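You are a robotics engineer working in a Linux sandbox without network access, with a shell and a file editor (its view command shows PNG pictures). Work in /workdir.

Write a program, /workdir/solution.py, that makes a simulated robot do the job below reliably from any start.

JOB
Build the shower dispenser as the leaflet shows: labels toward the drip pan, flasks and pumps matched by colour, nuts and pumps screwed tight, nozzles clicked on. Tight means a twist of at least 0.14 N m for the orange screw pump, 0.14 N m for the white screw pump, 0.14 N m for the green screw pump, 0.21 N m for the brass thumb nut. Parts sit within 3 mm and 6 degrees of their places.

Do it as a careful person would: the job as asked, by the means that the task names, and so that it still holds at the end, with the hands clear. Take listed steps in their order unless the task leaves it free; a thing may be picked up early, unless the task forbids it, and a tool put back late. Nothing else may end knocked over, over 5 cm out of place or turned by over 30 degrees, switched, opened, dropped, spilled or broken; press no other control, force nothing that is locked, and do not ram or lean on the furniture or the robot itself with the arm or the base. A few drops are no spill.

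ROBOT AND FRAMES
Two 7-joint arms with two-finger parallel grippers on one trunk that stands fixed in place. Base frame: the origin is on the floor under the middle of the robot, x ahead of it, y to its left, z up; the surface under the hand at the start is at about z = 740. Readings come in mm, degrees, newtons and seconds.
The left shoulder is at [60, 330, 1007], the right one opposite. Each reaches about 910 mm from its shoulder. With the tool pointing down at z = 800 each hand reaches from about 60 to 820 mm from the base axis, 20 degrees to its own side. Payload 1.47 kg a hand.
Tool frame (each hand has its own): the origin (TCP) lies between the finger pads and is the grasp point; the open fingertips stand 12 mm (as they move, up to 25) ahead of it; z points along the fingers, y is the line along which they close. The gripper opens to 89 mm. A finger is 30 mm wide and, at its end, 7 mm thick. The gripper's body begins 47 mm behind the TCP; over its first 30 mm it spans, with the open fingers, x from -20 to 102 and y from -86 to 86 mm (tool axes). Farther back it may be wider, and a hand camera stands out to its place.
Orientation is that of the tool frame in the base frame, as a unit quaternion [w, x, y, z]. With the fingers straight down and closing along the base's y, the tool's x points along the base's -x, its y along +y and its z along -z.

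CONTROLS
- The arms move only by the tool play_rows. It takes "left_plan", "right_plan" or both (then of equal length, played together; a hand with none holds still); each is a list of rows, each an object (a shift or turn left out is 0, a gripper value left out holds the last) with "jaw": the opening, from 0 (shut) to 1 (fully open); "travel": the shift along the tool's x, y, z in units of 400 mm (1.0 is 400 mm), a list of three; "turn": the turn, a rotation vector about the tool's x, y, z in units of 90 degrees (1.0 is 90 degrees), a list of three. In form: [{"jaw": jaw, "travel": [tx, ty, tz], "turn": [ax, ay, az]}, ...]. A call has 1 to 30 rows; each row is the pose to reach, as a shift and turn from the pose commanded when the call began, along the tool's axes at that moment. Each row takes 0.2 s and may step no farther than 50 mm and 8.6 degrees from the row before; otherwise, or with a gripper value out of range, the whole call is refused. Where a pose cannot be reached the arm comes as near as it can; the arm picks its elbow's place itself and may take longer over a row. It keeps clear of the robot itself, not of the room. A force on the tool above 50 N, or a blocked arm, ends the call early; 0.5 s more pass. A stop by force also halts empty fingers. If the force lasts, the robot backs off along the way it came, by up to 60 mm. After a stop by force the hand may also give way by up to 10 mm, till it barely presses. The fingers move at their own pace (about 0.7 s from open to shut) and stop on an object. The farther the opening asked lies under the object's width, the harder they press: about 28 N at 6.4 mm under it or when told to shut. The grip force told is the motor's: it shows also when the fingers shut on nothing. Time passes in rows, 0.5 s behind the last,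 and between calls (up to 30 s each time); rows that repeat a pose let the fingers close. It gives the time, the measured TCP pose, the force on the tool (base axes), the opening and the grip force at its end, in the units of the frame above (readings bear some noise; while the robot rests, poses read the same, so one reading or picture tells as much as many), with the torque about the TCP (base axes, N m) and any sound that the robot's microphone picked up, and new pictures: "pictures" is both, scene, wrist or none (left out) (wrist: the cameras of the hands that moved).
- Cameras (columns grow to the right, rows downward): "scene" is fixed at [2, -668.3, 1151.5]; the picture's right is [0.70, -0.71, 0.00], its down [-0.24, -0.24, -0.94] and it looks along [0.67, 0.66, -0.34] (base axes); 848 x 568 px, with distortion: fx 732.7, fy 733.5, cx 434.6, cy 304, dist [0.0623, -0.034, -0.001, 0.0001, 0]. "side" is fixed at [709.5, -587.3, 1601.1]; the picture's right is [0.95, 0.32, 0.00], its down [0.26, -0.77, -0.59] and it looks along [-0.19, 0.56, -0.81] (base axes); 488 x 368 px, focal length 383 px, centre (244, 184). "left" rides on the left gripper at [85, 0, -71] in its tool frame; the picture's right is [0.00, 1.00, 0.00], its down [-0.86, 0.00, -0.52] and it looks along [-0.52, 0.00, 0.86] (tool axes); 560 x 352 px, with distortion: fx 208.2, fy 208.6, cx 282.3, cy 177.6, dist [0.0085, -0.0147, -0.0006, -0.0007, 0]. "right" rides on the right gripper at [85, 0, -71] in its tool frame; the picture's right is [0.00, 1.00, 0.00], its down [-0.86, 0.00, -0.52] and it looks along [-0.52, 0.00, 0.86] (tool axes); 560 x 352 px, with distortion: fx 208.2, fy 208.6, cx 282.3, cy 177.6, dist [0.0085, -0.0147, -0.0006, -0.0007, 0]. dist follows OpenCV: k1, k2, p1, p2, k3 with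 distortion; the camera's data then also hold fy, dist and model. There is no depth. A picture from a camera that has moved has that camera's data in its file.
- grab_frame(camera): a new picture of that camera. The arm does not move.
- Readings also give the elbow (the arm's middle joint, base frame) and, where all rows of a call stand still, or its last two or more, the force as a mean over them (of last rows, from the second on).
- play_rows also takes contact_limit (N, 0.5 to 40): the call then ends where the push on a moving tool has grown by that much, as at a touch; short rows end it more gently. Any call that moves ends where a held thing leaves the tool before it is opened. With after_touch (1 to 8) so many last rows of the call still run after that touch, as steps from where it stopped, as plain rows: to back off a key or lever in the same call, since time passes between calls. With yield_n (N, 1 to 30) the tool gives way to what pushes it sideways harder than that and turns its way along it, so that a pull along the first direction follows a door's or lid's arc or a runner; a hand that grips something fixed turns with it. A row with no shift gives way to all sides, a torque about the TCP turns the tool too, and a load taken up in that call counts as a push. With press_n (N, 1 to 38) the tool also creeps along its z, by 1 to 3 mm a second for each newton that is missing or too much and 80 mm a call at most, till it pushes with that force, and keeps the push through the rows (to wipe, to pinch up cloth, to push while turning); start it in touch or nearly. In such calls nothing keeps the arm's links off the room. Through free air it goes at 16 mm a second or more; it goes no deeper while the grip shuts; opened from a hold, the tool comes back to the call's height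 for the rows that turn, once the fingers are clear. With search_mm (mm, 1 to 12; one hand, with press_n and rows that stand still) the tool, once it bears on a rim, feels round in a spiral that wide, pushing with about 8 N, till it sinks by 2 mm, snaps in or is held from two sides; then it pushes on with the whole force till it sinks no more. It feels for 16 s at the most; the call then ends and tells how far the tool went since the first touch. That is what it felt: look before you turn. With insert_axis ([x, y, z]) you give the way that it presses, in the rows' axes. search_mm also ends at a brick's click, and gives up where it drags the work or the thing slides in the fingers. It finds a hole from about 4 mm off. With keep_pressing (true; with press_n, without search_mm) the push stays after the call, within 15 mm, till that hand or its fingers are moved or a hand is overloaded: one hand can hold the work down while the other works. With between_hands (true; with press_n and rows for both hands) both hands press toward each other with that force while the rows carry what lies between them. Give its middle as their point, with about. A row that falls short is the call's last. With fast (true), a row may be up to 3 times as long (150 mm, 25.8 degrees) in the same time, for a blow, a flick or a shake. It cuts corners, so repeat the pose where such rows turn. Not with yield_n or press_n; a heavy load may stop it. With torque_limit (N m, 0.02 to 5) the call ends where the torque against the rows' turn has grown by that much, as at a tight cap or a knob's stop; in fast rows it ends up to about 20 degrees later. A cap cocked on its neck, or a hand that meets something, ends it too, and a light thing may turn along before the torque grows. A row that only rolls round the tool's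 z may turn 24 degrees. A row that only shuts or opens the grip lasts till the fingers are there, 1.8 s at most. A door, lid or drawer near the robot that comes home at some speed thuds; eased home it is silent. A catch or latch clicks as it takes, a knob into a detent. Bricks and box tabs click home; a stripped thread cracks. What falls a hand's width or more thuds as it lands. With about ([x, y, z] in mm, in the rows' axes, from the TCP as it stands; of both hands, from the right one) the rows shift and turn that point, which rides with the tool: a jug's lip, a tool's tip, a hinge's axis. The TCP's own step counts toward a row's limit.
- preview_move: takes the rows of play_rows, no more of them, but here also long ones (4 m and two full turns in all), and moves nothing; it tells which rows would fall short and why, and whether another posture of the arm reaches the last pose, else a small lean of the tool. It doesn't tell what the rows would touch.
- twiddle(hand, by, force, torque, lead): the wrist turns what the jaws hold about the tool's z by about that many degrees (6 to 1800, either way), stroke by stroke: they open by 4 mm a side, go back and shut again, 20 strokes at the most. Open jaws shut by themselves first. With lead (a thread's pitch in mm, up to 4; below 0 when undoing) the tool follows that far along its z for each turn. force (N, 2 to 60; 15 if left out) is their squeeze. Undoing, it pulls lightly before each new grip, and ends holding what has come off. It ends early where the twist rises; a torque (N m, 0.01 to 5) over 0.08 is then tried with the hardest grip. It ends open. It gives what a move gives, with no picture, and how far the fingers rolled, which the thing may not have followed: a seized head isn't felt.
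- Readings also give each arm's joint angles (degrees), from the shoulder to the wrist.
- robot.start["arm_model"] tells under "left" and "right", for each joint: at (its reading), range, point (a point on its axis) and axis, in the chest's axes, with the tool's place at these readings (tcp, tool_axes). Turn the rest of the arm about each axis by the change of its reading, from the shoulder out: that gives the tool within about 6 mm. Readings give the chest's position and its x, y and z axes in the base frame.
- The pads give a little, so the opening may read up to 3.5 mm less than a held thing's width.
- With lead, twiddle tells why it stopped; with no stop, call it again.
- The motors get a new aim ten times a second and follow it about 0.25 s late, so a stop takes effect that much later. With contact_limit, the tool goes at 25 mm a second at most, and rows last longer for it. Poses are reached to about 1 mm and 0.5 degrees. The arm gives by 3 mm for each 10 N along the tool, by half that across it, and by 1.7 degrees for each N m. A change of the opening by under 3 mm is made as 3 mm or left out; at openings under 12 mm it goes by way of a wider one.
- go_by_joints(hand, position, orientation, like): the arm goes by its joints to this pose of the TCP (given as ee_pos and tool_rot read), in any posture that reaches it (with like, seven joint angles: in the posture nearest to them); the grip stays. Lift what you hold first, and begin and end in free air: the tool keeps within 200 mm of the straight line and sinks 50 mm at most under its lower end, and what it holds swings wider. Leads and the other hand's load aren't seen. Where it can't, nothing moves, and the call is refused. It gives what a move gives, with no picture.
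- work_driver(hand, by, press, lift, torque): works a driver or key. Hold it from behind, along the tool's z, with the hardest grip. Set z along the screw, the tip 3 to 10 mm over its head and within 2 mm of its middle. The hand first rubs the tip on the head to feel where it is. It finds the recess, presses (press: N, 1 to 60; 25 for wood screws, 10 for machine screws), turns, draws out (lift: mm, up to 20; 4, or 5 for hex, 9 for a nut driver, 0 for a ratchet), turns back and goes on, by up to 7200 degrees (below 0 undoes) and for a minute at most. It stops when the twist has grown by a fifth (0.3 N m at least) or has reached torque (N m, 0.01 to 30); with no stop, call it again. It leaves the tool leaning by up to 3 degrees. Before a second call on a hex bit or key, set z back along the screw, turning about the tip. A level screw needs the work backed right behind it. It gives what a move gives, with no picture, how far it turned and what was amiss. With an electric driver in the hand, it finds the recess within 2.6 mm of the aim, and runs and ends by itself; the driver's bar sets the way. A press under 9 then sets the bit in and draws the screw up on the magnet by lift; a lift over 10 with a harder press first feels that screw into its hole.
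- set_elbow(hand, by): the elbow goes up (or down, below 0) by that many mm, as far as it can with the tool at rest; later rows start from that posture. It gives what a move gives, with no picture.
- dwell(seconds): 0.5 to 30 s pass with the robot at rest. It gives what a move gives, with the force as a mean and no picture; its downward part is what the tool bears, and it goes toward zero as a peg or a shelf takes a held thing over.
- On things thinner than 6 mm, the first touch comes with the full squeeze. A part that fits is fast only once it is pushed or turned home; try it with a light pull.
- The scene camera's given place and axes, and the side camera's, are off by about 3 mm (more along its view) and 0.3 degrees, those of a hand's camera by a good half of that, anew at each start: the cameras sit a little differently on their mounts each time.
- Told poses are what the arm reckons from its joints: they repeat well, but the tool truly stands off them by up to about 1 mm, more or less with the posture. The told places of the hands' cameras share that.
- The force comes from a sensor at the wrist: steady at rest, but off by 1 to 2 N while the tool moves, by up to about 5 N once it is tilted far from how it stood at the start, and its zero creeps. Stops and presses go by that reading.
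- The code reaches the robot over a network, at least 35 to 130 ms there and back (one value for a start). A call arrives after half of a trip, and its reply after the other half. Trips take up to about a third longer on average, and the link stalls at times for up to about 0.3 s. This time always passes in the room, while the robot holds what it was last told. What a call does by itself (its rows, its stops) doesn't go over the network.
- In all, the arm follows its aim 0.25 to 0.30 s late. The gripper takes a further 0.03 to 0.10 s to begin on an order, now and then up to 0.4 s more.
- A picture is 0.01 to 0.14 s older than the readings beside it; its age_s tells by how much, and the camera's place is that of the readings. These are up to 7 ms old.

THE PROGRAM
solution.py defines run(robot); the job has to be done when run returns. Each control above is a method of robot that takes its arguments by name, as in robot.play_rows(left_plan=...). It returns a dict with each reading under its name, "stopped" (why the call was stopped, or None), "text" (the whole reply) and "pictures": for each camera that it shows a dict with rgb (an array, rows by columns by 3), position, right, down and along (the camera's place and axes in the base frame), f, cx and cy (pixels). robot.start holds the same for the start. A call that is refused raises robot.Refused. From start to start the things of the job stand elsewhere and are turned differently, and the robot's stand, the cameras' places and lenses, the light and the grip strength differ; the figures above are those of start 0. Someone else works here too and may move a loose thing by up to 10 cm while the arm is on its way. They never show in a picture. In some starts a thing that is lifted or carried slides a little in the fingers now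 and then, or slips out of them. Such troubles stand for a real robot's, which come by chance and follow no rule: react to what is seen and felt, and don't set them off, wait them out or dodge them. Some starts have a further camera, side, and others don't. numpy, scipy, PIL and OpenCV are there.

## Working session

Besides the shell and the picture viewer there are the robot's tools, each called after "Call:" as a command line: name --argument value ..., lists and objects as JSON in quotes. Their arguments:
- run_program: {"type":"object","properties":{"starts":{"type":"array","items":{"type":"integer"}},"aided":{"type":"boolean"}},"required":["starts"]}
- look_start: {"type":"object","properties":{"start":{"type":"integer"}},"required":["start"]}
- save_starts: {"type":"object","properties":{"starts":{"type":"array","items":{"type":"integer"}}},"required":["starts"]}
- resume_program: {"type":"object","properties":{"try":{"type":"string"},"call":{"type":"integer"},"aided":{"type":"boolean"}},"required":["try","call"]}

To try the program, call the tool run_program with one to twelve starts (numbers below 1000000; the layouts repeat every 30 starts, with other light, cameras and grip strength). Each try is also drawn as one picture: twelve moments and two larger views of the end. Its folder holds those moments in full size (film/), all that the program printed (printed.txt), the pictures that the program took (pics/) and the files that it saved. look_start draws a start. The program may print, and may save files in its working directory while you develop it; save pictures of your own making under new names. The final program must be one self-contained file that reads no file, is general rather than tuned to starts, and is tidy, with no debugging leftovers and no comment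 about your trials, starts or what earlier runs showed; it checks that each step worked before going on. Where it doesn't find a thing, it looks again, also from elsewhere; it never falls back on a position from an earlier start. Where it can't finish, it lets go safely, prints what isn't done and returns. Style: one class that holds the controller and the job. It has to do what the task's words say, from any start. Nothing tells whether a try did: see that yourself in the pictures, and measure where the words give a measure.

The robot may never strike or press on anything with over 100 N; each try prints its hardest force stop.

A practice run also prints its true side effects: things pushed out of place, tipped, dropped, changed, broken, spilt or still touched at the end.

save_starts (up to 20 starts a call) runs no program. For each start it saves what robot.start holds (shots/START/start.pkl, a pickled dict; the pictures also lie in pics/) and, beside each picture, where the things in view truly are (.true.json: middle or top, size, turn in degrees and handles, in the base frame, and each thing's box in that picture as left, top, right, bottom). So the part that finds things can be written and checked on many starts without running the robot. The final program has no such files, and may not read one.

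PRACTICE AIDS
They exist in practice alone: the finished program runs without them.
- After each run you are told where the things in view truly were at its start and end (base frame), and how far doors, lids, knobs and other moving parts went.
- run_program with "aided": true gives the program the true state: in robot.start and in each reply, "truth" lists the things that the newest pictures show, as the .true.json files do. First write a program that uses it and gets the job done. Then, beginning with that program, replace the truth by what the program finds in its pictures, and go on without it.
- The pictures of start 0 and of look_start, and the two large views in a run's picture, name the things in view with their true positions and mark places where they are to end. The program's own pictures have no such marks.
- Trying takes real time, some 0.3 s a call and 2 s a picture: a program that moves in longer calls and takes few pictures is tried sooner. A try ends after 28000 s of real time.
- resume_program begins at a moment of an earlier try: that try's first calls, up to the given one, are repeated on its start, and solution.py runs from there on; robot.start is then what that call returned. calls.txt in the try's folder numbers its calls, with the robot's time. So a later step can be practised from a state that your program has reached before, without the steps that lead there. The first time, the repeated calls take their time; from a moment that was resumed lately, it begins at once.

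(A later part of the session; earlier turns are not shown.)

```bash
cd /workdir && cat dev/vis.py
```

```text
"""Builds the shower dispenser in the order of its leaflet.

The parts are found with the hand cameras: first by colour, then exactly by laying the edges
of their known shapes onto the pictures. Each part is looked at again before it is gripped,
in the hand, and in its place. Lengths are in mm, angles in degrees, poses are 4 x 4 matrices.
"""
import functools
import itertools
from types import SimpleNamespace as Record

import cv2
import numpy as np
from scipy import ndimage, spatial
from scipy.spatial.transform import Rotation

# ---------------------------------------------------------------------------------- poses

UP = np.array([0.0, 0.0, 1.0])


def pose(x=0.0, y=0.0, z=0.0, yaw=0.0):
    return twist([x, y, z, 0, 0, yaw])


def twist(step):
    """The pose made of a shift and a rotation vector."""
    result = np.eye(4)
    result[:3, :3] = Rotation.from_rotvec(step[3:], degrees=True).as_matrix()
    result[:3, 3] = step[:3]
    return result


def step_of(frame):
    return np.r_[frame[:3, 3], Rotation.from_matrix(frame[:3, :3]).as_rotvec(degrees=True)]


def inverse(frame):
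    return np.linalg.inv(frame)


def carry(frame, points):
    return np.asarray(points, float) @ frame[:3, :3].T + frame[:3, 3]


def unit(vectors):
    return vectors / (np.linalg.norm(vectors, axis=-1, keepdims=True) + 1e-12)


def wrap(angle, period=360):
    return (angle + period / 2) % period - period / 2


def yaw_of(frame):
    return np.degrees(np.arctan2(frame[1, 0], frame[0, 0]))


def tilt_of(frame):
    return np.degrees(np.arccos(np.clip(frame[2, 2], -1, 1)))


# --------------------------------------------------------------------------------- shapes
# A shape is a list of upright blocks and rods in the part's frame, whose origin is the middle
# of its foot. On the built dispenser x points from the drip pan to the flasks. Colours are
# given as ratios to the colour of the table.

COLOURS = {
    "black": (0.27, 0.29, 0.33), "steel": (1.1, 1.2, 1.42), "white": (1.05, 1.13, 1.27),
    "blue": (0.3, 0.5, 1.0), "orange": (1.0, 0.58, 0.25), "green": (0.33, 0.66, 0.5),
    "brass": (1.0, 0.82, 0.25), "wood": (0.85, 0.68, 0.55), "hole": (0.16, 0.16, 0.16),
}
ROUND, MIDDLE, HALF, COLOUR, BEVEL = 0, slice(1, 4), slice(4, 7), slice(7, 10), 10
PLATE, FLASK_X, FLASK_PITCH, PAN_X, POST_Y = 12.0, 28.0, 68.0, -34.1, 122.0
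SHOULDER, NECK_TOP, SLEEVE_TOP, POST_TOP, TUBE = 105.3, 127.0, 106.0, 138.0, 71.5
POCKETS = (FLASK_PITCH, 0, -FLASK_PITCH)


def block(x, y, low, high, depth, width, colour, bevel=0.0):
    return [(0, x, y, (low + high) / 2, depth / 2, width / 2, (high - low) / 2,
             *np.log(COLOURS[colour]), bevel)]


def rod(x, y, low, high, diameter, colour, bevel=0.0):
    return [(1, *block(x, y, low, high, diameter, diameter, colour, bevel)[0][1:])]


def spots(x, ys, height, diameter, colour="hole"):
    return sum((rod(x, y, height, height + 0.05, diameter, colour) for y in ys), [])


def walls(x, y, high, depth, width, wall, colour="black", low=PLATE):
    return sum((block(x + side * (depth + wall) / 2, y, low, high, wall, width + 2 * wall, colour)
                + block(x, y + side * (width + wall) / 2, low, high, depth, wall, colour)
                for side in (-1, 1)), [])


def shape_of(kind, colour):
    posts = (-POST_Y, POST_Y)
    return np.array({
        "base": block(-0.8, 0, 0, PLATE, 125, 280, "steel", 1) + walls(PAN_X, 0, 17, 44, 172, 2.6)
        + sum((walls(FLASK_X, y, 25.4, 46, 46, 3.4) for y in POCKETS), [])
        + sum((rod(FLASK_X, y, PLATE, POST_TOP, 8.2, "steel") for y in posts), []),
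        "pan": block(0, 0, 0, 3.6, 42, 170, "blue", 1.5) + walls(0, 0, 19.5, 37, 165, 2.3, "blue", 3.6),
        "grid": block(0, 0, 12.7, 14.7, 33, 161, "steel") + block(0, 0, 0, 12.7, 28, 150, "steel")
        + block(0, 0, 14.7, 30, 5.5, 26, "steel") + spots(0, (-68, -48, -28, 28, 48, 68), 14.7, 9.2),
        "flask": block(0, 0, 0, SHOULDER, 44, 44, colour, 4.5)
        + rod(0, 0, SHOULDER, NECK_TOP, 23.4, colour) + spots(0, [0], NECK_TOP, 17.4),
        "sleeve": rod(0, 0, 0, SLEEVE_TOP, 22, "black"),
        "yoke": block(0, 0, 0, 6, 38, 272, "steel") + spots(0, POCKETS, 6, 26) + spots(0, posts, 6, 8.8),
        "nut": rod(0, 0, 0, 20, 28, "brass", 1) + spots(0, [0], -0.05, 9),
        "pump": rod(0, 0, 0, 18, 32.3, colour, 2.5) + rod(0, 0, 18, 24.5, 14.6, "black")
        + rod(0, 0, 24.5, 34.5, 8, "white") + rod(0, 0, -TUBE, 0, 5, "white"),
        "nozzle": rod(0, 0, 0, 18, 22.2, "black") + block(-25, 0, 11.5, 17, 30, 7.4, "black", 1),
        "rack": block(0, 0, 0, 4, 76, 190, "wood") + block(0, 0, 73, 81.3, 44, 190, "wood")
        + block(0, 89, 4, 73, 44, 12, "wood") + block(0, -89, 4, 73, 44, 12, "wood"),
        "trestle": block(0, 0, 0, 4, 14, 180, "wood")
        + block(0, 95, 0, 16, 50, 12, "wood") + block(0, -95, 0, 16, 50, 12, "wood"),
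    }[kind], float)


def new_part(kind, colour, place):
    name = f"the {colour} {kind}" if kind in ("flask", "pump") else f"the {kind}"
    return Record(kind=kind, colour=colour, name=name, shape=shape_of(kind, colour), pose=place,
                  seat=None, lost=False, tried=[])


def corners_of(shape):
    return shape[:, None, MIDDLE] + shape[:, None, HALF] * list(itertools.product((-1, 1), repeat=3))


def middle_of(part):
    return carry(part.pose, part.shape[0, MIDDLE])


def fingertip(opening):
    """How far the fingertips stand ahead of the TCP: the fingers swing on 55 mm links."""
    return np.sqrt(55 ** 2 - (opening / 2 - 9) ** 2) - 30.0


@functools.lru_cache(64)
def gripper_shape(opening):
    """The fingers, then the body, the camera and the wrist."""
    tip, pad = fingertip(opening), opening / 2
    inner, outer = min(pad + 8, 20), pad + 42
    fingers = [(0, pad + 3.5, tip - 39, tip, 30, 7, "black"),
               (0, pad + 9.5, tip - 39, tip - 7, 17, 7, "black"),
               (0, pad + 11, tip - 52, tip - 39, 31, 16, "black"),
               (0, (inner + outer) / 2, -95, tip - 47, 32, outer - inner, "black")]
    solids = [block(x, side * y, *rest) for x, y, *rest in fingers for side in (-1, 1)]
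    solids += [block(0, 0, -160, -71, 76, 104, "steel"), block(70, 0, -115, -72, 66, 36, "black"),
               rod(0, 0, -215, -160, 96, "white"), rod(0, 0, -300, -215, 170, "white")]
    return np.array(sum(solids, []))


# ------------------------------------------------------------------------------- pictures

MOUNT = np.array([[0, -0.8556, -0.5176, 85], [1, 0, 0, 0], [0, -0.5176, 0.8556, -71], [0, 0, 0, 1]])
TONES = np.array([[0.2, 0.2, 0.2], [0.7, 0, -0.7], [-0.41, 0.82, -0.41]])
SAMPLE = 0.25  # pixels between the samples across an edge


def project(view, points):
    """Pixels of points given in the camera's frame."""
    lens = view.lens
    k1, k2, p1, p2, k3 = lens.get("dist", np.zeros(5))
    x, y = (np.clip(points[..., i] / np.maximum(points[..., 2], 1), -1.8, 1.8) for i in (0, 1))
    r = x * x + y * y
    scale = 1 + r * (k1 + r * (k2 + r * k3))
    u = lens["f"] * (x * scale + 2 * p1 * x * y + p2 * (r + 2 * x * x)) + lens["cx"]
    v = lens.get("fy", lens["f"]) * (y * scale + p1 * (r + 2 * y * y) + 2 * p2 * x * y) + lens["cy"]
    return np.stack([u, v], -1) - 0.5


def in_picture(view, points, border=3):
    pixels = project(view, points)
    size = np.array(view.image.shape[1::-1])
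    return (points[..., 2] > 25) & ((pixels > border) & (pixels < size - 1 - border)).all(-1)


def pick_pixels(image, pixels, smooth=cv2.INTER_LINEAR):
    return cv2.remap(image, pixels.astype(np.float32), None, smooth, borderMode=cv2.BORDER_REPLICATE)


def cast(things, eye, rays):
    """Depth, colour and (thing, solid) number of what rays from the eye meet first."""
    depth, colour = np.full(len(rays), 1e9), np.zeros((len(rays), 3))
    owner = np.full((len(rays), 2), -1)
    for number, thing in enumerate(things):
        shape, local = thing.shape, inverse(thing.pose)
        start, half = carry(local, eye) - shape[:, MIDDLE], shape[:, HALF]
        way = rays @ local[:3, :3].T + 1e-9
        along = -way @ start.T
        near = np.flatnonzero(((start ** 2).sum(1) - along ** 2 < (half ** 2).sum(1)).any(1))
        if not len(near):
            continue
        way = way[near, None]
        walls_at = np.sort([(-half - start) / way, (half - start) / way], axis=0)
        a, b = (way[..., :2] ** 2).sum(-1), (way[..., :2] * start[:, :2]).sum(-1)
        root = np.sqrt(np.maximum(b * b - a * ((start[:, :2] ** 2).sum(-1) - half[:, 0] ** 2), 0))
        is_rod = shape[:, ROUND] > 0
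        enter = np.maximum(walls_at[0, ..., 2], np.where(is_rod, (-b - root) / a, walls_at[0, ..., :2].max(-1)))
        leave = np.minimum(walls_at[1, ..., 2], np.where(is_rod, (-b + root) / a, walls_at[1, ..., :2].min(-1)))
        hits = np.where((enter < leave) & (enter > 0), enter, np.inf)
        first = hits.min(1) < depth[near]
        solid, near = hits.argmin(1)[first], near[first]
        depth[near], colour[near] = hits.min(1)[first], shape[solid, COLOUR]
        owner[near, 0], owner[near, 1] = number, solid
    return depth, colour, owner


def edge_points(shape, eye, spacing):
    """Solid number, place (in half sizes) and direction of points along a shape's edges."""
    found = []
    for number, solid in enumerate(shape):
        half, lines = solid[HALF], []
        if solid[ROUND]:
            angle = np.linspace(0, 2 * np.pi, max(12, int(2 * np.pi * half[0] / spacing)), endpoint=False)
            cos, sin, zero = np.cos(angle), np.sin(angle), 0 * angle
            for level in (-1, 1) if half[2] > 0.5 else (1,):
                found.append(np.c_[zero + number, cos, sin, zero + level, -sin, cos, zero])
            x, y = eye[:2] - solid[1:3]
            if np.hypot(x, y) > 1.05 * half[0]:
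                rims = np.arctan2(y, x) + np.array([-1, 1]) * np.arccos(half[0] / np.hypot(x, y))
                lines = [(2, (np.cos(rim), np.sin(rim), 0)) for rim in rims]
        else:
            lines = [(axis, np.insert(corner, axis, 0))
                     for axis in range(3) for corner in itertools.product((-1, 1), repeat=2)]
        for axis, middle in lines:
            count = int(2 * (half[axis] - solid[BEVEL]) / spacing)
            line = np.tile(np.r_[number, middle, np.eye(3)[axis]], (count, 1))
            line[:, 1 + axis] = ((2 * np.arange(count) + 1 - count) * spacing / 2) / half[axis]
            found.append(line)
    found = np.vstack(found)
    return found[:, 0].astype(int), found[:, 1:4], found[:, 4:]


def scenery(view, part, others):
    """The part, and after it all that may hide it in the view."""
    hand = Record(shape=gripper_shape(view.opening), pose=view.tool)
    return [part, hand] + [other for other in others if other is not part]


def trace(view, part, others, span):
    """Looks for the part's visible edges within span pixels of where its pose puts them.

    For each edge point it gives the strength of the edges found across it, where the strongest
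    lies, and by how many pixels the point moves for a shift or turn of the part.
    """
    camera = view.tool @ view.mount
    local = inverse(camera) @ part.pose
    eye = inverse(local)[:3, 3]
    spacing = np.clip(np.linalg.norm(eye - part.shape[0, MIDDLE]) / 80, 1.2, 5)
    number, place, tangent = edge_points(part.shape, eye, spacing)
    solid = part.shape[number]
    point = solid[:, MIDDLE] + place * solid[:, HALF]
    outward, ray = place * (1 - abs(tangent)), unit(point - eye)
    outward[solid[:, ROUND] > 0] = place[solid[:, ROUND] > 0]
    normal = np.cross(ray, tangent)
    keep = in_picture(view, carry(local, point)) & (np.linalg.norm(normal, axis=1) > 0.25)
    normal = unit(normal) * np.sign((normal * outward).sum(1, keepdims=True) + 1e-9)

    # An edge counts where the model shows one clear change of colour, away from the fingers.
    things = scenery(view, part, others)
    rays = unit(ray + np.array([-0.001, 0.001, -0.011, 0.011])[:, None, None] * normal)
    depth, colour, owner = (found.reshape(4, len(ray), -1) for found in
                            cast(things, camera[:3, 3], rays.reshape(-1, 3) @ part.pose[:3, :3].T))
    change = (colour[1] - colour[0]) @ TONES.T
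    keep &= (owner[0, :, 0] == 0) & (owner[0, :, 1] == number) & (depth[1, :, 0] > depth[0, :, 0] - 4)
    keep &= (np.linalg.norm(change, axis=1) > 0.05) & (abs(colour[:2] - colour[2:]).sum((0, 2)) < 0.01)
    keep &= owner[3, :, 0] != 1
    if not keep.any():
        return None
    bevel = solid[:, [BEVEL]] * ((solid[:, [ROUND]] == 0) | (tangent[:, 2:] == 0))
    point += bevel * (normal - outward) * ((normal * outward).min(1, keepdims=True) > -0.05)
    point, tangent, normal, change = point[keep], tangent[keep], normal[keep], change[keep]

    pixel = project(view, carry(local, point))
    moves = np.stack([project(view, carry(local, point + 0.1 * axis)) - pixel for axis in np.eye(3)], -1) * 10
    across = unit(np.einsum("nij,nj->ni", moves, tangent)[:, ::-1] * [-1, 1])
    slope = np.einsum("ni,nij->nj", across, moves)
    side = np.sign((slope * normal).sum(1, keepdims=True))
    across, slope = across * side, slope * side

    offsets = np.arange(-span - 1, span + 1.01, SAMPLE)
    profile = pick_pixels(view.image, pixel[:, None] + offsets[:, None] * across[:, None], cv2.INTER_CUBIC)
    tones = np.log(profile.clip(0) + 8) @ TONES.T
    rise = np.linalg.norm(profile[:, 8:] - profile[:, :-8], axis=-1)
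    likeness = (unit(tones[:, 8:] - tones[:, :-8]) * unit(change)[:, None]).sum(-1).clip(0)
    before, here, after = rise[:, :-2], rise[:, 1:-1], rise[:, 2:]
    strength = (here * likeness[:, 1:-1]) * ((here > before) & (here >= after))
    offset = offsets[5:-5] + SAMPLE * (0.5 * (before - after) / np.minimum(before - 2 * here + after, -1e-6))
    best = np.arange(len(point)), (strength * (1 - 0.5 * (offsets[5:-5] / span) ** 2)).argmax(1)
    strength = strength ** 2 / (strength ** 2 + 14 ** 2)
    return Record(strength=strength, offset=offset[best].clip(-span, span), weight=strength[best],
                  lever=np.c_[slope, np.radians(np.cross(point, slope))], pixel=pixel)


def sweep(strength, lever):
    """The step, within two units of each freedom, that brings the most edge points onto edges."""
    chance = np.random.default_rng(0)
    best, rows = np.zeros(lever.shape[1]), np.arange(len(lever))
    for size, blur in ((2.0, 1.6), (0.7, 1.0), (0.25, 0.6)):
        gain = ndimage.gaussian_filter1d(strength, blur / SAMPLE, axis=1, mode="constant") * blur / SAMPLE * 2.5
        gain = np.pad(gain.clip(0, 1), ((0, 0), (1, 1)))
        steps = best + size * chance.uniform(-1, 1, (1500, len(best))) * (np.arange(1500) > 0)[:, None]
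        column = np.rint(steps @ lever.T / SAMPLE + (gain.shape[1] - 1) / 2).astype(int)
        score = gain[rows, column.clip(0, gain.shape[1] - 1)].mean(1) - 0.003 * (steps ** 2).sum(1)
        best = steps[score.argmax()]
    return best


def settle(lever, offset, weight, taken, slack):
    """A robust least squares step; the steps taken so far are pulled gently back to zero."""
    step = np.zeros(len(taken))
    for _ in range(8):
        trust = weight / (1 + ((offset - lever @ step) / slack) ** 2) ** 2
        step = np.linalg.solve(lever.T @ (lever * trust[:, None]) + np.eye(len(taken)),
                               lever.T @ (trust * offset) - taken)
    return step


def gather(traces, name):
    return np.concatenate([getattr(found, name) for found in traces])


def fit(part, views, others, freedoms):
    """Moves the part's pose onto its edges in the views and tells how well it fits, 0 to 1.

    Each row of freedoms is a shift and turn in the part's frame, as large as is likely.
    """
    freedoms = np.atleast_2d(freedoms).astype(float)
    freedoms = freedoms[abs(freedoms).sum(1) > 0]
    start, taken, span = part.pose, np.zeros(len(freedoms)), 2
    for stage in ("size", "sweep", 3, 2, 1.5):
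        traces = [found for view in views if (found := trace(view, part, others, span))]
        if sum(len(found.offset) for found in traces) < 12:
            part.pose = start
            return 0.0
        lever, offset, weight = gather(traces, "lever") @ freedoms.T, gather(traces, "offset"), gather(traces, "weight")
        if stage == "size":
            span = int(np.clip(2 * np.percentile(np.linalg.norm(lever, axis=1), 80) + 2, 3, 30))
            continue
        if stage == "sweep":
            thin = slice(None, None, 1 + len(lever) // 500)
            step, span = sweep(gather(traces, "strength")[thin], lever[thin]), 3
        else:
            step, span = settle(lever, offset, weight, taken, stage / 2), 2
        taken += step
        part.pose = start @ twist(taken @ freedoms)
    return float(np.mean(weight * (abs(offset - lever @ step) < 0.9)))


def calibrate(views, base, others):
    """Where one hand's camera truly sits, from its views of the base."""
    loose, base_loose = np.diag([3, 3, 3, 0.25, 0.25, 0.25]), np.diag([3, 3, 0.05, 0.02, 0.02, 1])
    taken, start, to_camera = np.zeros(12), base.pose, pose(*MOUNT[:3, 3])
    for span in (7, 5, 3, 2, 1.5):
        rows = []
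        for view in views:
            if found := trace(view, base, others, span):
                frame = inverse(base.pose) @ view.tool @ to_camera
                slope = found.lever[:, :3]
                turn = found.lever[:, 3:] - np.radians(np.cross(frame[:3, 3], slope))
                found.lever = np.c_[-np.c_[slope @ frame[:3, :3], turn @ frame[:3, :3]] @ loose,
                                    found.lever @ base_loose]
                rows.append(found)
        taken += settle(gather(rows, "lever"), gather(rows, "offset"), gather(rows, "weight"), taken, span / 2)
        base.pose = start @ twist(taken[6:] @ base_loose)
        mount = to_camera @ twist(taken[:6] @ loose) @ inverse(to_camera) @ MOUNT
        for view in views:
            view.mount, view.layers = mount, {}
    return mount


def edge_field(view, blur):
    """Each pixel's edge direction, as a vector of the doubled angle that is short where there is none."""
    x, y = (cv2.Sobel(np.log(view.image.clip(0) + 20), -1, *order) / 8 for order in ((1, 0), (0, 1)))
    field = np.dstack([(x * x - y * y).sum(-1), (2 * x * y).sum(-1)]) / ((x * x + y * y).sum(-1)[..., None] + 0.05 ** 2)
    return cv2.GaussianBlur(field, (0, 0), blur)


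def slide_between(first, second, shape, held):
    """How a held shape has slid or turned between the pads from one view to another.

    Gives the motion in the tool's frame, or None if the shape is not to be found again.
    """
    lens, pads = first.lens, fingertip(first.opening) - 8
    v, u = np.nonzero(cv2.Canny(np.uint8(first.image.clip(0, 255)), 20, 40)[:-22])
    rays = unit(np.c_[(u + 0.5 - lens["cx"]) / lens["f"], (v + 0.5 - lens["cy"]) / lens["f"], np.ones(len(u))])
    grown = shape.copy()
    grown[:, HALF] += 0.6
    things = [Record(shape=grown, pose=held), Record(shape=gripper_shape(first.opening - 3), pose=np.eye(4))]
    depth, _, owner = cast(things, first.mount[:3, 3], rays @ first.mount[:3, :3].T)
    points = (rays * depth[:, None])[owner[:, 0] == 0]
    if len(points) < 20:
        return None
    points = points[::1 + len(points) // 500]
    edges = pick_pixels(edge_field(first, 0.3), project(first, points)[None])[0]
    x, y, z = (carry(first.mount, points) - pads * UP).T

    def matches(steps, field):
        along, down, turn = steps.T[..., None]
        cos, sin = np.cos(np.radians(turn)), np.sin(np.radians(turn))
        moved = np.dstack([cos * x + sin * z + along, y + 0 * turn, cos * z - sin * x + down + pads])
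        found = pick_pixels(field, project(second, carry(inverse(second.mount), moved)))
        return (found * edges).sum((1, 2)) / (edges ** 2).sum()

    chance, downward = np.random.default_rng(0), unit(-second.tool[2, [0, 2, 1]] * [1, 1, 0])
    steps = chance.normal(size=(8000, 3)) * [2, 1.5, 4] + chance.uniform(-4, 22, (8000, 1)).clip(0) * downward
    for size, blur in ((1.0, 2.0), (0.4, 1.0), (0.15, 0.5)):
        field = edge_field(second, blur)
        aside = steps - (steps @ downward).clip(0)[:, None] * downward
        best = steps[np.argsort(matches(steps, field) - 0.04 * np.log1p(aside ** 2 @ [0.4, 0.2, 0.1]))[-20:]]
        steps = np.vstack([best, (best + size * chance.normal(size=(50, 20, 3))).reshape(-1, 3)])
    moved, still = matches(np.array([best[-1], [0, 0, 0]]), field)
    note(" slide", best[-1].round(1), f"{moved:.2f} {still:.2f}")  # dev
    if moved < 0.2:
        return None
    along, down, turn = best[-1] * (moved > still + 0.08)
    return twist([along, 0, down + pads, 0, turn, 0]) @ pose(z=-pads)
```

```bash
cd /workdir && cat dev/vis2.py dev/vis3.py
```

```text
# ------------------------------------------------------------------------ search by colour

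TABLE_Z, CELL = 740.0, 2.5
AREA = np.stack(np.meshgrid(np.arange(320, 890, CELL), np.arange(-600, 600, CELL), indexing="ij"), -1)
# Per kind: the heights at which its outline is looked for, and the period of its symmetry.
OUTLINES = {
    "base": ([15], 360), "pan": ([2, 18], 180), "grid": ([14], 180), "yoke": ([5], 180),
    "flask": ([15, 60, 100], 90), "sleeve": ([10, 50, 100], 0), "nut": ([12], 0),
    "pump": ([12], 0), "nozzle": ([14], 360),
}


def table_colours(view):
    """Brightness, redness and yellowness of all pixels, and of those where the table should be."""
    floor = np.c_[AREA[30:190:2, ::2].reshape(-1, 2), np.full(80 * 240, TABLE_Z)]
    floor = carry(inverse(view.tool @ view.mount), floor)
    tones = np.log(view.image.clip(0) + 4) @ np.float32([[1 / 3, 1, 0], [1 / 3, -1, 1], [1 / 3, 0, -1]])
    table = pick_pixels(tones, project(view, floor[in_picture(view, floor)])[None])[0]
    return tones, table[table[:, 0] > np.percentile(table[:, 0], 85) - 0.6]


def table_tint(views):
    return np.median([np.median(table_colours(view)[1][:, 1:], axis=0) for view in views], axis=0)


def colour_masks(view):
    """Which pixels show which colour, and under None which are not hidden by the hand."""
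    if view.masks is None:
        tones, table = table_colours(view)
        likest = np.argsort(np.linalg.norm(table[:, 1:] - view.tint, axis=1))[:1 + len(table) // 5]
        light, u, v = np.moveaxis(tones - [np.median(table[likest, 0]), *view.tint], -1, 0)
        pale = (light > -0.6) & (-0.2 < u) & (-0.3 < v) & (u + v < -0.085)
        free = np.ones(light.shape, np.uint8)
        free[-22:] = 0
        fingers = gripper_shape(view.opening)[:8].copy()
        fingers[:, HALF] += 2
        for outline in project(view, carry(inverse(view.mount), corners_of(fingers))):
            cv2.fillConvexPoly(free, cv2.convexHull(outline.astype(np.int32)), 0)
        masks = {"black": (light < -0.65) & (abs(u) < 0.25) & (abs(v) < 0.35), "steel": pale, "white": pale,
                 "orange": (u > 0.33) & (v > 0.25), "brass": (0 < u) & (u < 0.33) & (v > 0.45),
                 "green": (u < -0.3) & (v > -0.08), "blue": (u < -0.2) & (v < -0.25), None: free}
        view.masks = {name: (mask * free).astype(np.float32) for name, mask in masks.items()}
    return view.masks


def colour_layer(views, colour, height):
    """For each cell of a level plane, the share of the views that show the colour there."""
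    total, votes = np.zeros((2, *AREA.shape[:2]))
    for view in views:
        if height not in view.layers:
            points = carry(inverse(view.tool @ view.mount), np.dstack([AREA, np.full(AREA.shape[:2], height)]))
            pixels = project(view, points).astype(np.float32)
            weight = in_picture(view, points) * (300 / np.linalg.norm(points, axis=-1).clip(200)) ** 3
            view.layers[height] = pixels, weight.astype(np.float32)
        pixels, weight = view.layers[height]
        masks = colour_masks(view)
        total = total + weight * pick_pixels(masks[colour], pixels)
        votes = votes + weight * pick_pixels(masks[None], pixels)
    return (total / (votes + 0.05)).astype(np.float32)


def distance_to(shape, points):
    """Distance of points in a shape's frame from its surface, below zero inside."""
    away = abs(points[..., None, :] - shape[:, MIDDLE])
    out = away - shape[:, HALF]
    radial = np.hypot(away[..., 0], away[..., 1]) - shape[:, 4]
    out[..., :2] = np.where(shape[:, [ROUND]] > 0, np.stack([radial, 0 * radial - 1e3], -1), out[..., :2])
    return (np.linalg.norm(out.clip(0), axis=-1) + out.max(-1).clip(None, 0)).min(-1)


def likely_places(part, views, foot, taken, count):
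    """Upright poses at which the part's colour has the part's outline, the best first."""
    heights, period = OUTLINES[part.kind]
    solids = part.shape[(part.shape[:, COLOUR] == np.log(COLOURS[part.colour])).all(1)].copy()
    size = int(np.linalg.norm(abs(solids[:, 1:3]) + solids[:, 4:6], axis=1).max() / CELL) + 5
    cells = np.stack(np.meshgrid(*[np.arange(-size, size + 1) * CELL] * 2, [0], indexing="ij"), -1)[:, :, 0]
    layer = np.mean([colour_layer(views, part.colour, TABLE_Z + foot + height) for height in heights], 0)
    solids = solids[abs(solids[:, 3] - heights[0]) <= solids[:, 6]]
    solids[:, 6] = 1e3
    yaws = np.arange(-period / 2, period / 2, 5 if size > 30 else 15) if period else np.zeros(1)
    scores = []
    for yaw in yaws:
        gap = distance_to(solids, carry(pose(yaw=-yaw), cells))
        inside, around = gap < 0.5, (gap > 3) & (gap < 11)
        scores.append(cv2.filter2D(layer, -1, (inside / inside.sum() - around / around.sum()).astype(np.float32)))
    score, turn = np.max(scores, 0), yaws[np.argmax(scores, 0)]
    for other in taken:
        points = carry(inverse(other.pose), np.dstack([AREA, np.full(score.shape, TABLE_Z)]))
        low, high = (other.shape[0, MIDDLE] + side * (other.shape[0, HALF] + 6) for side in (-1, 1))
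        score[((points > low) & (points < high))[..., :2].all(-1)] = 0
    places = []
    while len(places) < count and score.max() > 0.12:
        cell = np.unravel_index(score.argmax(), score.shape)
        places.append((float(score[cell]), pose(*AREA[cell], TABLE_Z + foot, turn[cell])))
        score[np.linalg.norm(AREA - AREA[cell], axis=-1) < 22 + size * CELL / 4] = 0
    return places


def on_table(part, shift=4.0, rise=0.0):
    """The freedoms of a part that may only have been pushed about."""
    axes, middle = part.pose[:3, :3], part.shape[0, MIDDLE]
    length = np.linalg.norm((corners_of(part.shape) - middle) @ axes[:2].T, axis=-1).max()
    turn = axes[2] * min(12, 70 * shift / length) * (OUTLINES[part.kind][1] > 0 or abs(axes[2, 2]) < 0.98)
    return np.vstack([np.c_[axes * [[shift], [shift], [rise]], np.zeros((3, 3))],
                      np.r_[np.radians(np.cross(middle, turn)), turn]])


def hidden_share(part, eye, others):
    """How much of a part other things hide from an eye."""
    rays = carry(part.pose, 0.6 * corners_of(part.shape[:1])[0] + 0.4 * part.shape[0, MIDDLE]) - eye
    depth = cast([other for other in others if other is not part], eye, unit(rays))[0]
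    return np.mean(depth < np.linalg.norm(rays, axis=1) - 3)


def views_of(part, views, count, others=()):
    """The views that show the part best."""
    def distance(view):
        camera = view.tool @ view.mount
        middle = carry(inverse(camera), middle_of(part))
        if not in_picture(view, middle, 12):
            return np.inf
        free = pick_pixels(colour_masks(view)[None], project(view, middle)[None, None]).item()
        return np.linalg.norm(middle) + 300 * (1 - free) + 400 * hidden_share(part, camera[:3, 3], others)
    return [view for view in sorted(views, key=distance)[:count] if distance(view) < np.inf]


def colour_share(part, views, others):
    """The share of the part's visible surface that shows its colour (nan if it is hidden)."""
    own = (part.shape[:, COLOUR] == np.log(COLOURS[part.colour])).all(1)
    spread = np.random.default_rng(0).uniform(-0.8, 0.8, (120, 1, 3))
    points = carry(part.pose, (part.shape[own, MIDDLE] + spread * part.shape[own, HALF]).reshape(-1, 3))
    shown = []
    for view in views:
        camera = view.tool @ view.mount
        local = carry(inverse(camera), points)
        owner = cast(scenery(view, part, others), camera[:3, 3], unit(points - camera[:3, 3]))[2]
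        masks, pixels = colour_masks(view), project(view, local)[None]
        seen = in_picture(view, local) & (owner[:, 0] == 0) & (pick_pixels(masks[None], pixels)[0] > 0.9)
        shown += list(pick_pixels(masks[part.colour], pixels)[0][seen][own[owner[seen, 1]]])
    return np.mean(shown) if len(shown) > 0.25 * len(points) else np.nan


def search(part, views, others, foot=0.0):
    """Looks for the part all over the table; gives it the best pose and tells how well that fits."""
    places, best = likely_places(part, views, foot, others, 3), (0.0, 0.0, part.pose)
    for (score, place), turn in itertools.product(places, (0, 30, 60) if part.kind == "flask" else [0]):
        if score > 0.5 * places[0][0]:
            part.pose = place @ pose(yaw=turn)
            quality = fit(part, views_of(part, views, 4), others, on_table(part))
            best = max(best, (quality * score, quality, part.pose), key=lambda found: found[0])
    part.pose = best[2]
    return best[1]


def label_marks(flask, views, others):
    """For each side of the flask, how much print the views show on it (nan where none sees it)."""
    across, height = np.meshgrid(np.arange(-13, 13.1, 1.0), np.arange(30, 90.1, 1.0))
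    marks = []
    for side in range(4):
        face, found = flask.pose @ pose(yaw=90 * side), []
        points = carry(face, np.dstack([0 * across - 22, across, height]))
        for view in views:
            camera = view.tool @ view.mount
            rays = points - camera[:3, 3]
            local = carry(inverse(camera), points)
            sharpness = unit(rays[30, 13]) @ face[:3, 0] / np.linalg.norm(rays[30, 13])
            if sharpness > 1 / 900 and in_picture(view, local).all():
                owner = cast(scenery(view, flask, others), camera[:3, 3], unit(rays.reshape(-1, 3)))[2]
                seen = owner[:, 0].reshape(height.shape) == 0
                rows = ndimage.binary_erosion(seen[:, 4:-4].all(1), iterations=3, border_value=1)
                if rows.mean() > 0.6:
                    shade = np.log(pick_pixels(view.image, project(view, local))[:, 7:-7].mean((1, 2)) + 4)
                    found.append((sharpness, np.std((shade - ndimage.gaussian_filter1d(shade, 5, mode="nearest"))[rows])))
        marks.append(max(found)[1] if found else np.nan)
    return np.array(marks)


def pocket_colours(base, views):
    """Which flask belongs in which pocket, by the coloured dots on the pockets' floors."""
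    dot = np.stack(np.meshgrid(np.arange(-10, 11, 2), np.arange(-10, 11, 2), [PLATE]), -1).reshape(1, -1, 3)

    def shown(colour, y):
        points = carry(base.pose @ pose(FLASK_X, y), dot)
        return sum(pick_pixels(colour_masks(view)[colour],
                               project(view, carry(inverse(view.tool @ view.mount), points))).mean()
                   for view in views_of(base, views, 4)) * (colour != "white")

    order = max(itertools.permutations(("orange", "white", "green")),
                key=lambda colours: sum(map(shown, colours, POCKETS)))
    return dict(zip(order, POCKETS))


# --------------------------------------------------------------- search for a fallen part

REVERSIBLE = ("sleeve", "yoke")
FLIPS = [twist([0, 0, 0, *180 * axis]) for axis in np.eye(3)]
SPACE = np.stack(np.meshgrid(np.arange(372, 800, 6), np.arange(-600, 600, 6), TABLE_Z + np.arange(4, 170, 7),
                             indexing="ij"), -1).astype(float)


def clues_in(view, colours, others):
    """How far away the known things are in a view, and how much each pixel speaks for a further
    thing of each of the colours (the maps lie one under another)."""
    camera, lens, size = view.tool @ view.mount, view.lens, view.image.shape[1::-1]
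    v, u = np.mgrid[1:size[1]:2, 1:size[0]:2]
    rays = unit(np.dstack([(u - lens["cx"]) / lens["f"], (v - lens["cy"]) / lens["f"], 1 + 0 * u])) @ camera[:3, :3].T
    depth, shown, owner = (found.reshape(*u.shape, -1) for found in cast(others, camera[:3, 3], rays.reshape(-1, 3)))
    x, y, _ = np.moveaxis(camera[:3, 3] + rays * (camera[2, 3] - TABLE_Z) / (-rays[..., 2:]).clip(1e-3), -1, 0)
    known = (owner[..., 0] >= 0) | (x > 380) & (abs(y) < 590) & ((x < 790) | (abs(y) > 400))
    masks, maps = colour_masks(view), []
    for colour in colours:
        alike = (owner[..., 0] >= 0) & (np.linalg.norm((shown - np.log(COLOURS[colour])) @ TONES.T, axis=-1) < 0.45)
        pro, con = (cv2.resize(np.float32(np.where(known, sure, unsure) * ~ndimage.binary_dilation(alike)), size)
                    for sure, unsure in ((1, 0.2), (0.5, 0.3)))
        maps.append(cv2.GaussianBlur(pro * masks[colour] - con * (masks[None] - masks[colour]), (0, 0), 0.7))
    return Record(view=view, camera=camera, maps=np.vstack(maps),
                  depth=cv2.resize(np.float32(depth), size, interpolation=cv2.INTER_NEAREST))


def support_of(clues, points, layers=0, normals=None):
    """How much the views speak for points of a further thing; with normals, by the area that they show."""
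    total, votes = 0.0, 0.3
    for clue in clues:
        local = carry(inverse(clue.camera), points)
        distance, pixels = np.linalg.norm(local, axis=-1), project(clue.view, local)
        weight = in_picture(clue.view, local) * (250 / distance.clip(200)) ** 2
        weight *= distance < pick_pixels(clue.depth, pixels, cv2.INTER_NEAREST) + 4
        pixels[..., 1] += layers * len(clue.depth)
        area = 1 if normals is None else 4 * (-(normals @ clue.camera[:3, :3] * local).sum(-1) / distance).clip(0)
        total, votes = total + weight * area * pick_pixels(clue.maps, pixels), votes + weight
    return total / votes if normals is None else total.sum(-1) / votes.sum(-1).clip(0.6 * len(clues) * total.shape[-1])


def skin_of(part, colours):
    """Points spread evenly over a part's surface, their normals and which colour they have."""
    shape = part.shape[part.shape[:, 6] > 0.5]
    corners = corners_of(shape).reshape(-1, 3)
    points = np.random.default_rng(0).uniform(corners.min(0) - 1, corners.max(0) + 1, (30000, 3))
    points = points[abs(distance_to(shape, points) - 0.25) < 0.25][:160]
    normals = unit(np.stack([distance_to(shape, points + 0.01 * axis) - distance_to(shape, points) for axis in np.eye(3)], -1))
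    tints = shape[np.argmin([distance_to(solid[None], points) for solid in shape], 0), COLOUR]
    return points, normals, np.argmin([abs(tints - np.log(COLOURS[colour])).sum(1) for colour in colours], 0)


def poses_near(spot, skin, clues):
    """Poses of a part that covers the spot, bred from random ones; the best supported first."""
    chance, (points, normals, layers) = np.random.default_rng(0), skin
    middle = points.mean(0)
    points = points - middle

    def rate(turns, places):
        axes = turns.as_matrix().transpose(0, 2, 1)
        places[:, 2] = np.maximum(places[:, 2], TABLE_Z - (points @ axes)[..., 2].min(1))
        return support_of(clues, points @ axes + places[:, None], layers, normals @ axes)

    count, kept, young = 3000, 30, 24
    angles = chance.uniform(0, 360, (count, 3))
    angles[:2000, 1:] = 90 * chance.integers(4, size=(2000, 2))
    turns = Rotation.from_euler("ZXZ", angles, degrees=True)
    places = spot - turns.apply(chance.choice(points, count)) * [0.8, 0.8, 0.5]
    best = np.argsort(rate(turns, places))[-kept:]
    for size in 7 * 0.8 ** np.arange(11):
        parents, share = np.repeat(best, young), size * (np.arange(kept * young)[:, None] % young > 0)
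        steps = share * chance.normal(size=(kept * young, 6)) * (chance.random((kept * young, 6)) < 0.6)
        turns = turns[parents] * Rotation.from_rotvec(0.7 * steps[:, 3:] / np.sqrt((points ** 2).sum(1).mean() - points.var(0)))
        places = places[parents] + steps[:, :3]
        scores = rate(turns, places)
        best = young * np.arange(kept) + scores.reshape(kept, young).argmax(1)
    return [(scores[index], twist([*places[index], *turns[index].as_rotvec(degrees=True)]) @ pose(*-middle))
            for index in best[np.argsort(-scores[best])]]


def any_way(part, shift):
    """All six freedoms of a part, with the turns about its middle."""
    corners = corners_of(part.shape).reshape(-1, 3)
    middle, size = part.shape[0, MIDDLE], np.ptp(corners, axis=0) ** 2 / 4
    turns = np.diag((50 * shift / np.sqrt(size.sum() - size)).clip(0, 5 * shift))
    turns[2] *= OUTLINES[part.kind][1] > 0
    return np.vstack([np.c_[shift * np.eye(3), np.zeros((3, 3))], np.c_[np.radians(np.cross(middle, turns)), turns]])


def locate(part, views, others, spot=None):
    """Looks for a part in any pose, everywhere or at a spot; gives it the best and tells how well that fits."""
    colours = [part.colour] + ["black", "white"] * (part.kind == "pump")
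    clues, skin = [clues_in(view, colours, others) for view in views], skin_of(part, colours)
    spots = [] if spot is None else [spot]
    if spot is None:
        found = ndimage.gaussian_filter(support_of(clues, SPACE.reshape(len(SPACE), -1, 3)).reshape(SPACE.shape[:3]), 1)
        while len(spots) < 3 and found.max() > 0.08:
            spots.append(SPACE[np.unravel_index(found.argmax(), found.shape)])
            note("  spot", spots[-1], round(found.max(), 2))  # dev
            found[np.linalg.norm((SPACE - spots[-1])[..., :2], axis=-1) < 40] = 0
    guesses = []
    for spot in spots:
        part.pose = pose(*spot - part.shape[0, MIDDLE])
        nearest = views_of(part, views, 5, others)
        near = [clue for clue in clues if any(clue.view is view for view in nearest)]
        guesses += [(score, place, near) for score, place in poses_near(spot, skin, near)[:9:2]] if near else []

    def judge(place, near):
        part.pose, shots = place, [clue.view for clue in near]
        quality = [fit(part, shots, others, any_way(part, shift)) for shift in (2, 0.8)][-1]
        edges = sum((found.weight * (abs(found.offset) < 0.9) - 0.2).sum() for view in shots
                    if (found := trace(view, part, others, 2)))
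        score = support_of(near, carry(part.pose, skin[0])[None], skin[2], skin[1][None] @ part.pose[:3, :3].T).item()
        note("  judge", show(part.pose), f"tilt {tilt_of(part.pose):.0f} q{quality:.2f} e{edges:.0f} s{score:.2f}")  # dev
        return Record(merit=max(edges, 0) * max(score, 0), quality=quality * (score > 0.15), pose=part.pose, near=near)

    if not guesses:
        return 0.0
    judged = [judge(*guess[1:]) for guess in sorted(guesses, key=lambda guess: -guess[0])[:7]]
    best, middle = max(judged, key=lambda guess: guess.merit), pose(*part.shape[0, MIDDLE])
    judged = [best] + [judge(best.pose @ middle @ flip @ inverse(middle), best.near) for flip in FLIPS]
    best = max(judged, key=lambda guess: guess.merit)
    part.pose = best.pose
    if part.kind in REVERSIBLE and tilt_of(part.pose) > 90:
        part.pose = part.pose @ middle @ FLIPS[0] @ inverse(middle)
    upright = pose(*middle_of(part), yaw_of(part.pose)) @ inverse(middle)
    corners = corners_of(part.shape)
    if abs(carry(upright, corners) - carry(part.pose, corners)).max() < 3:
        part.pose = upright
        if abs(upright[2, 3] - TABLE_Z) < 3:
            part.pose[2, 3] = TABLE_Z
        fit(part, views_of(part, views, 4, others), others, on_table(part, 1))
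    return best.quality
```

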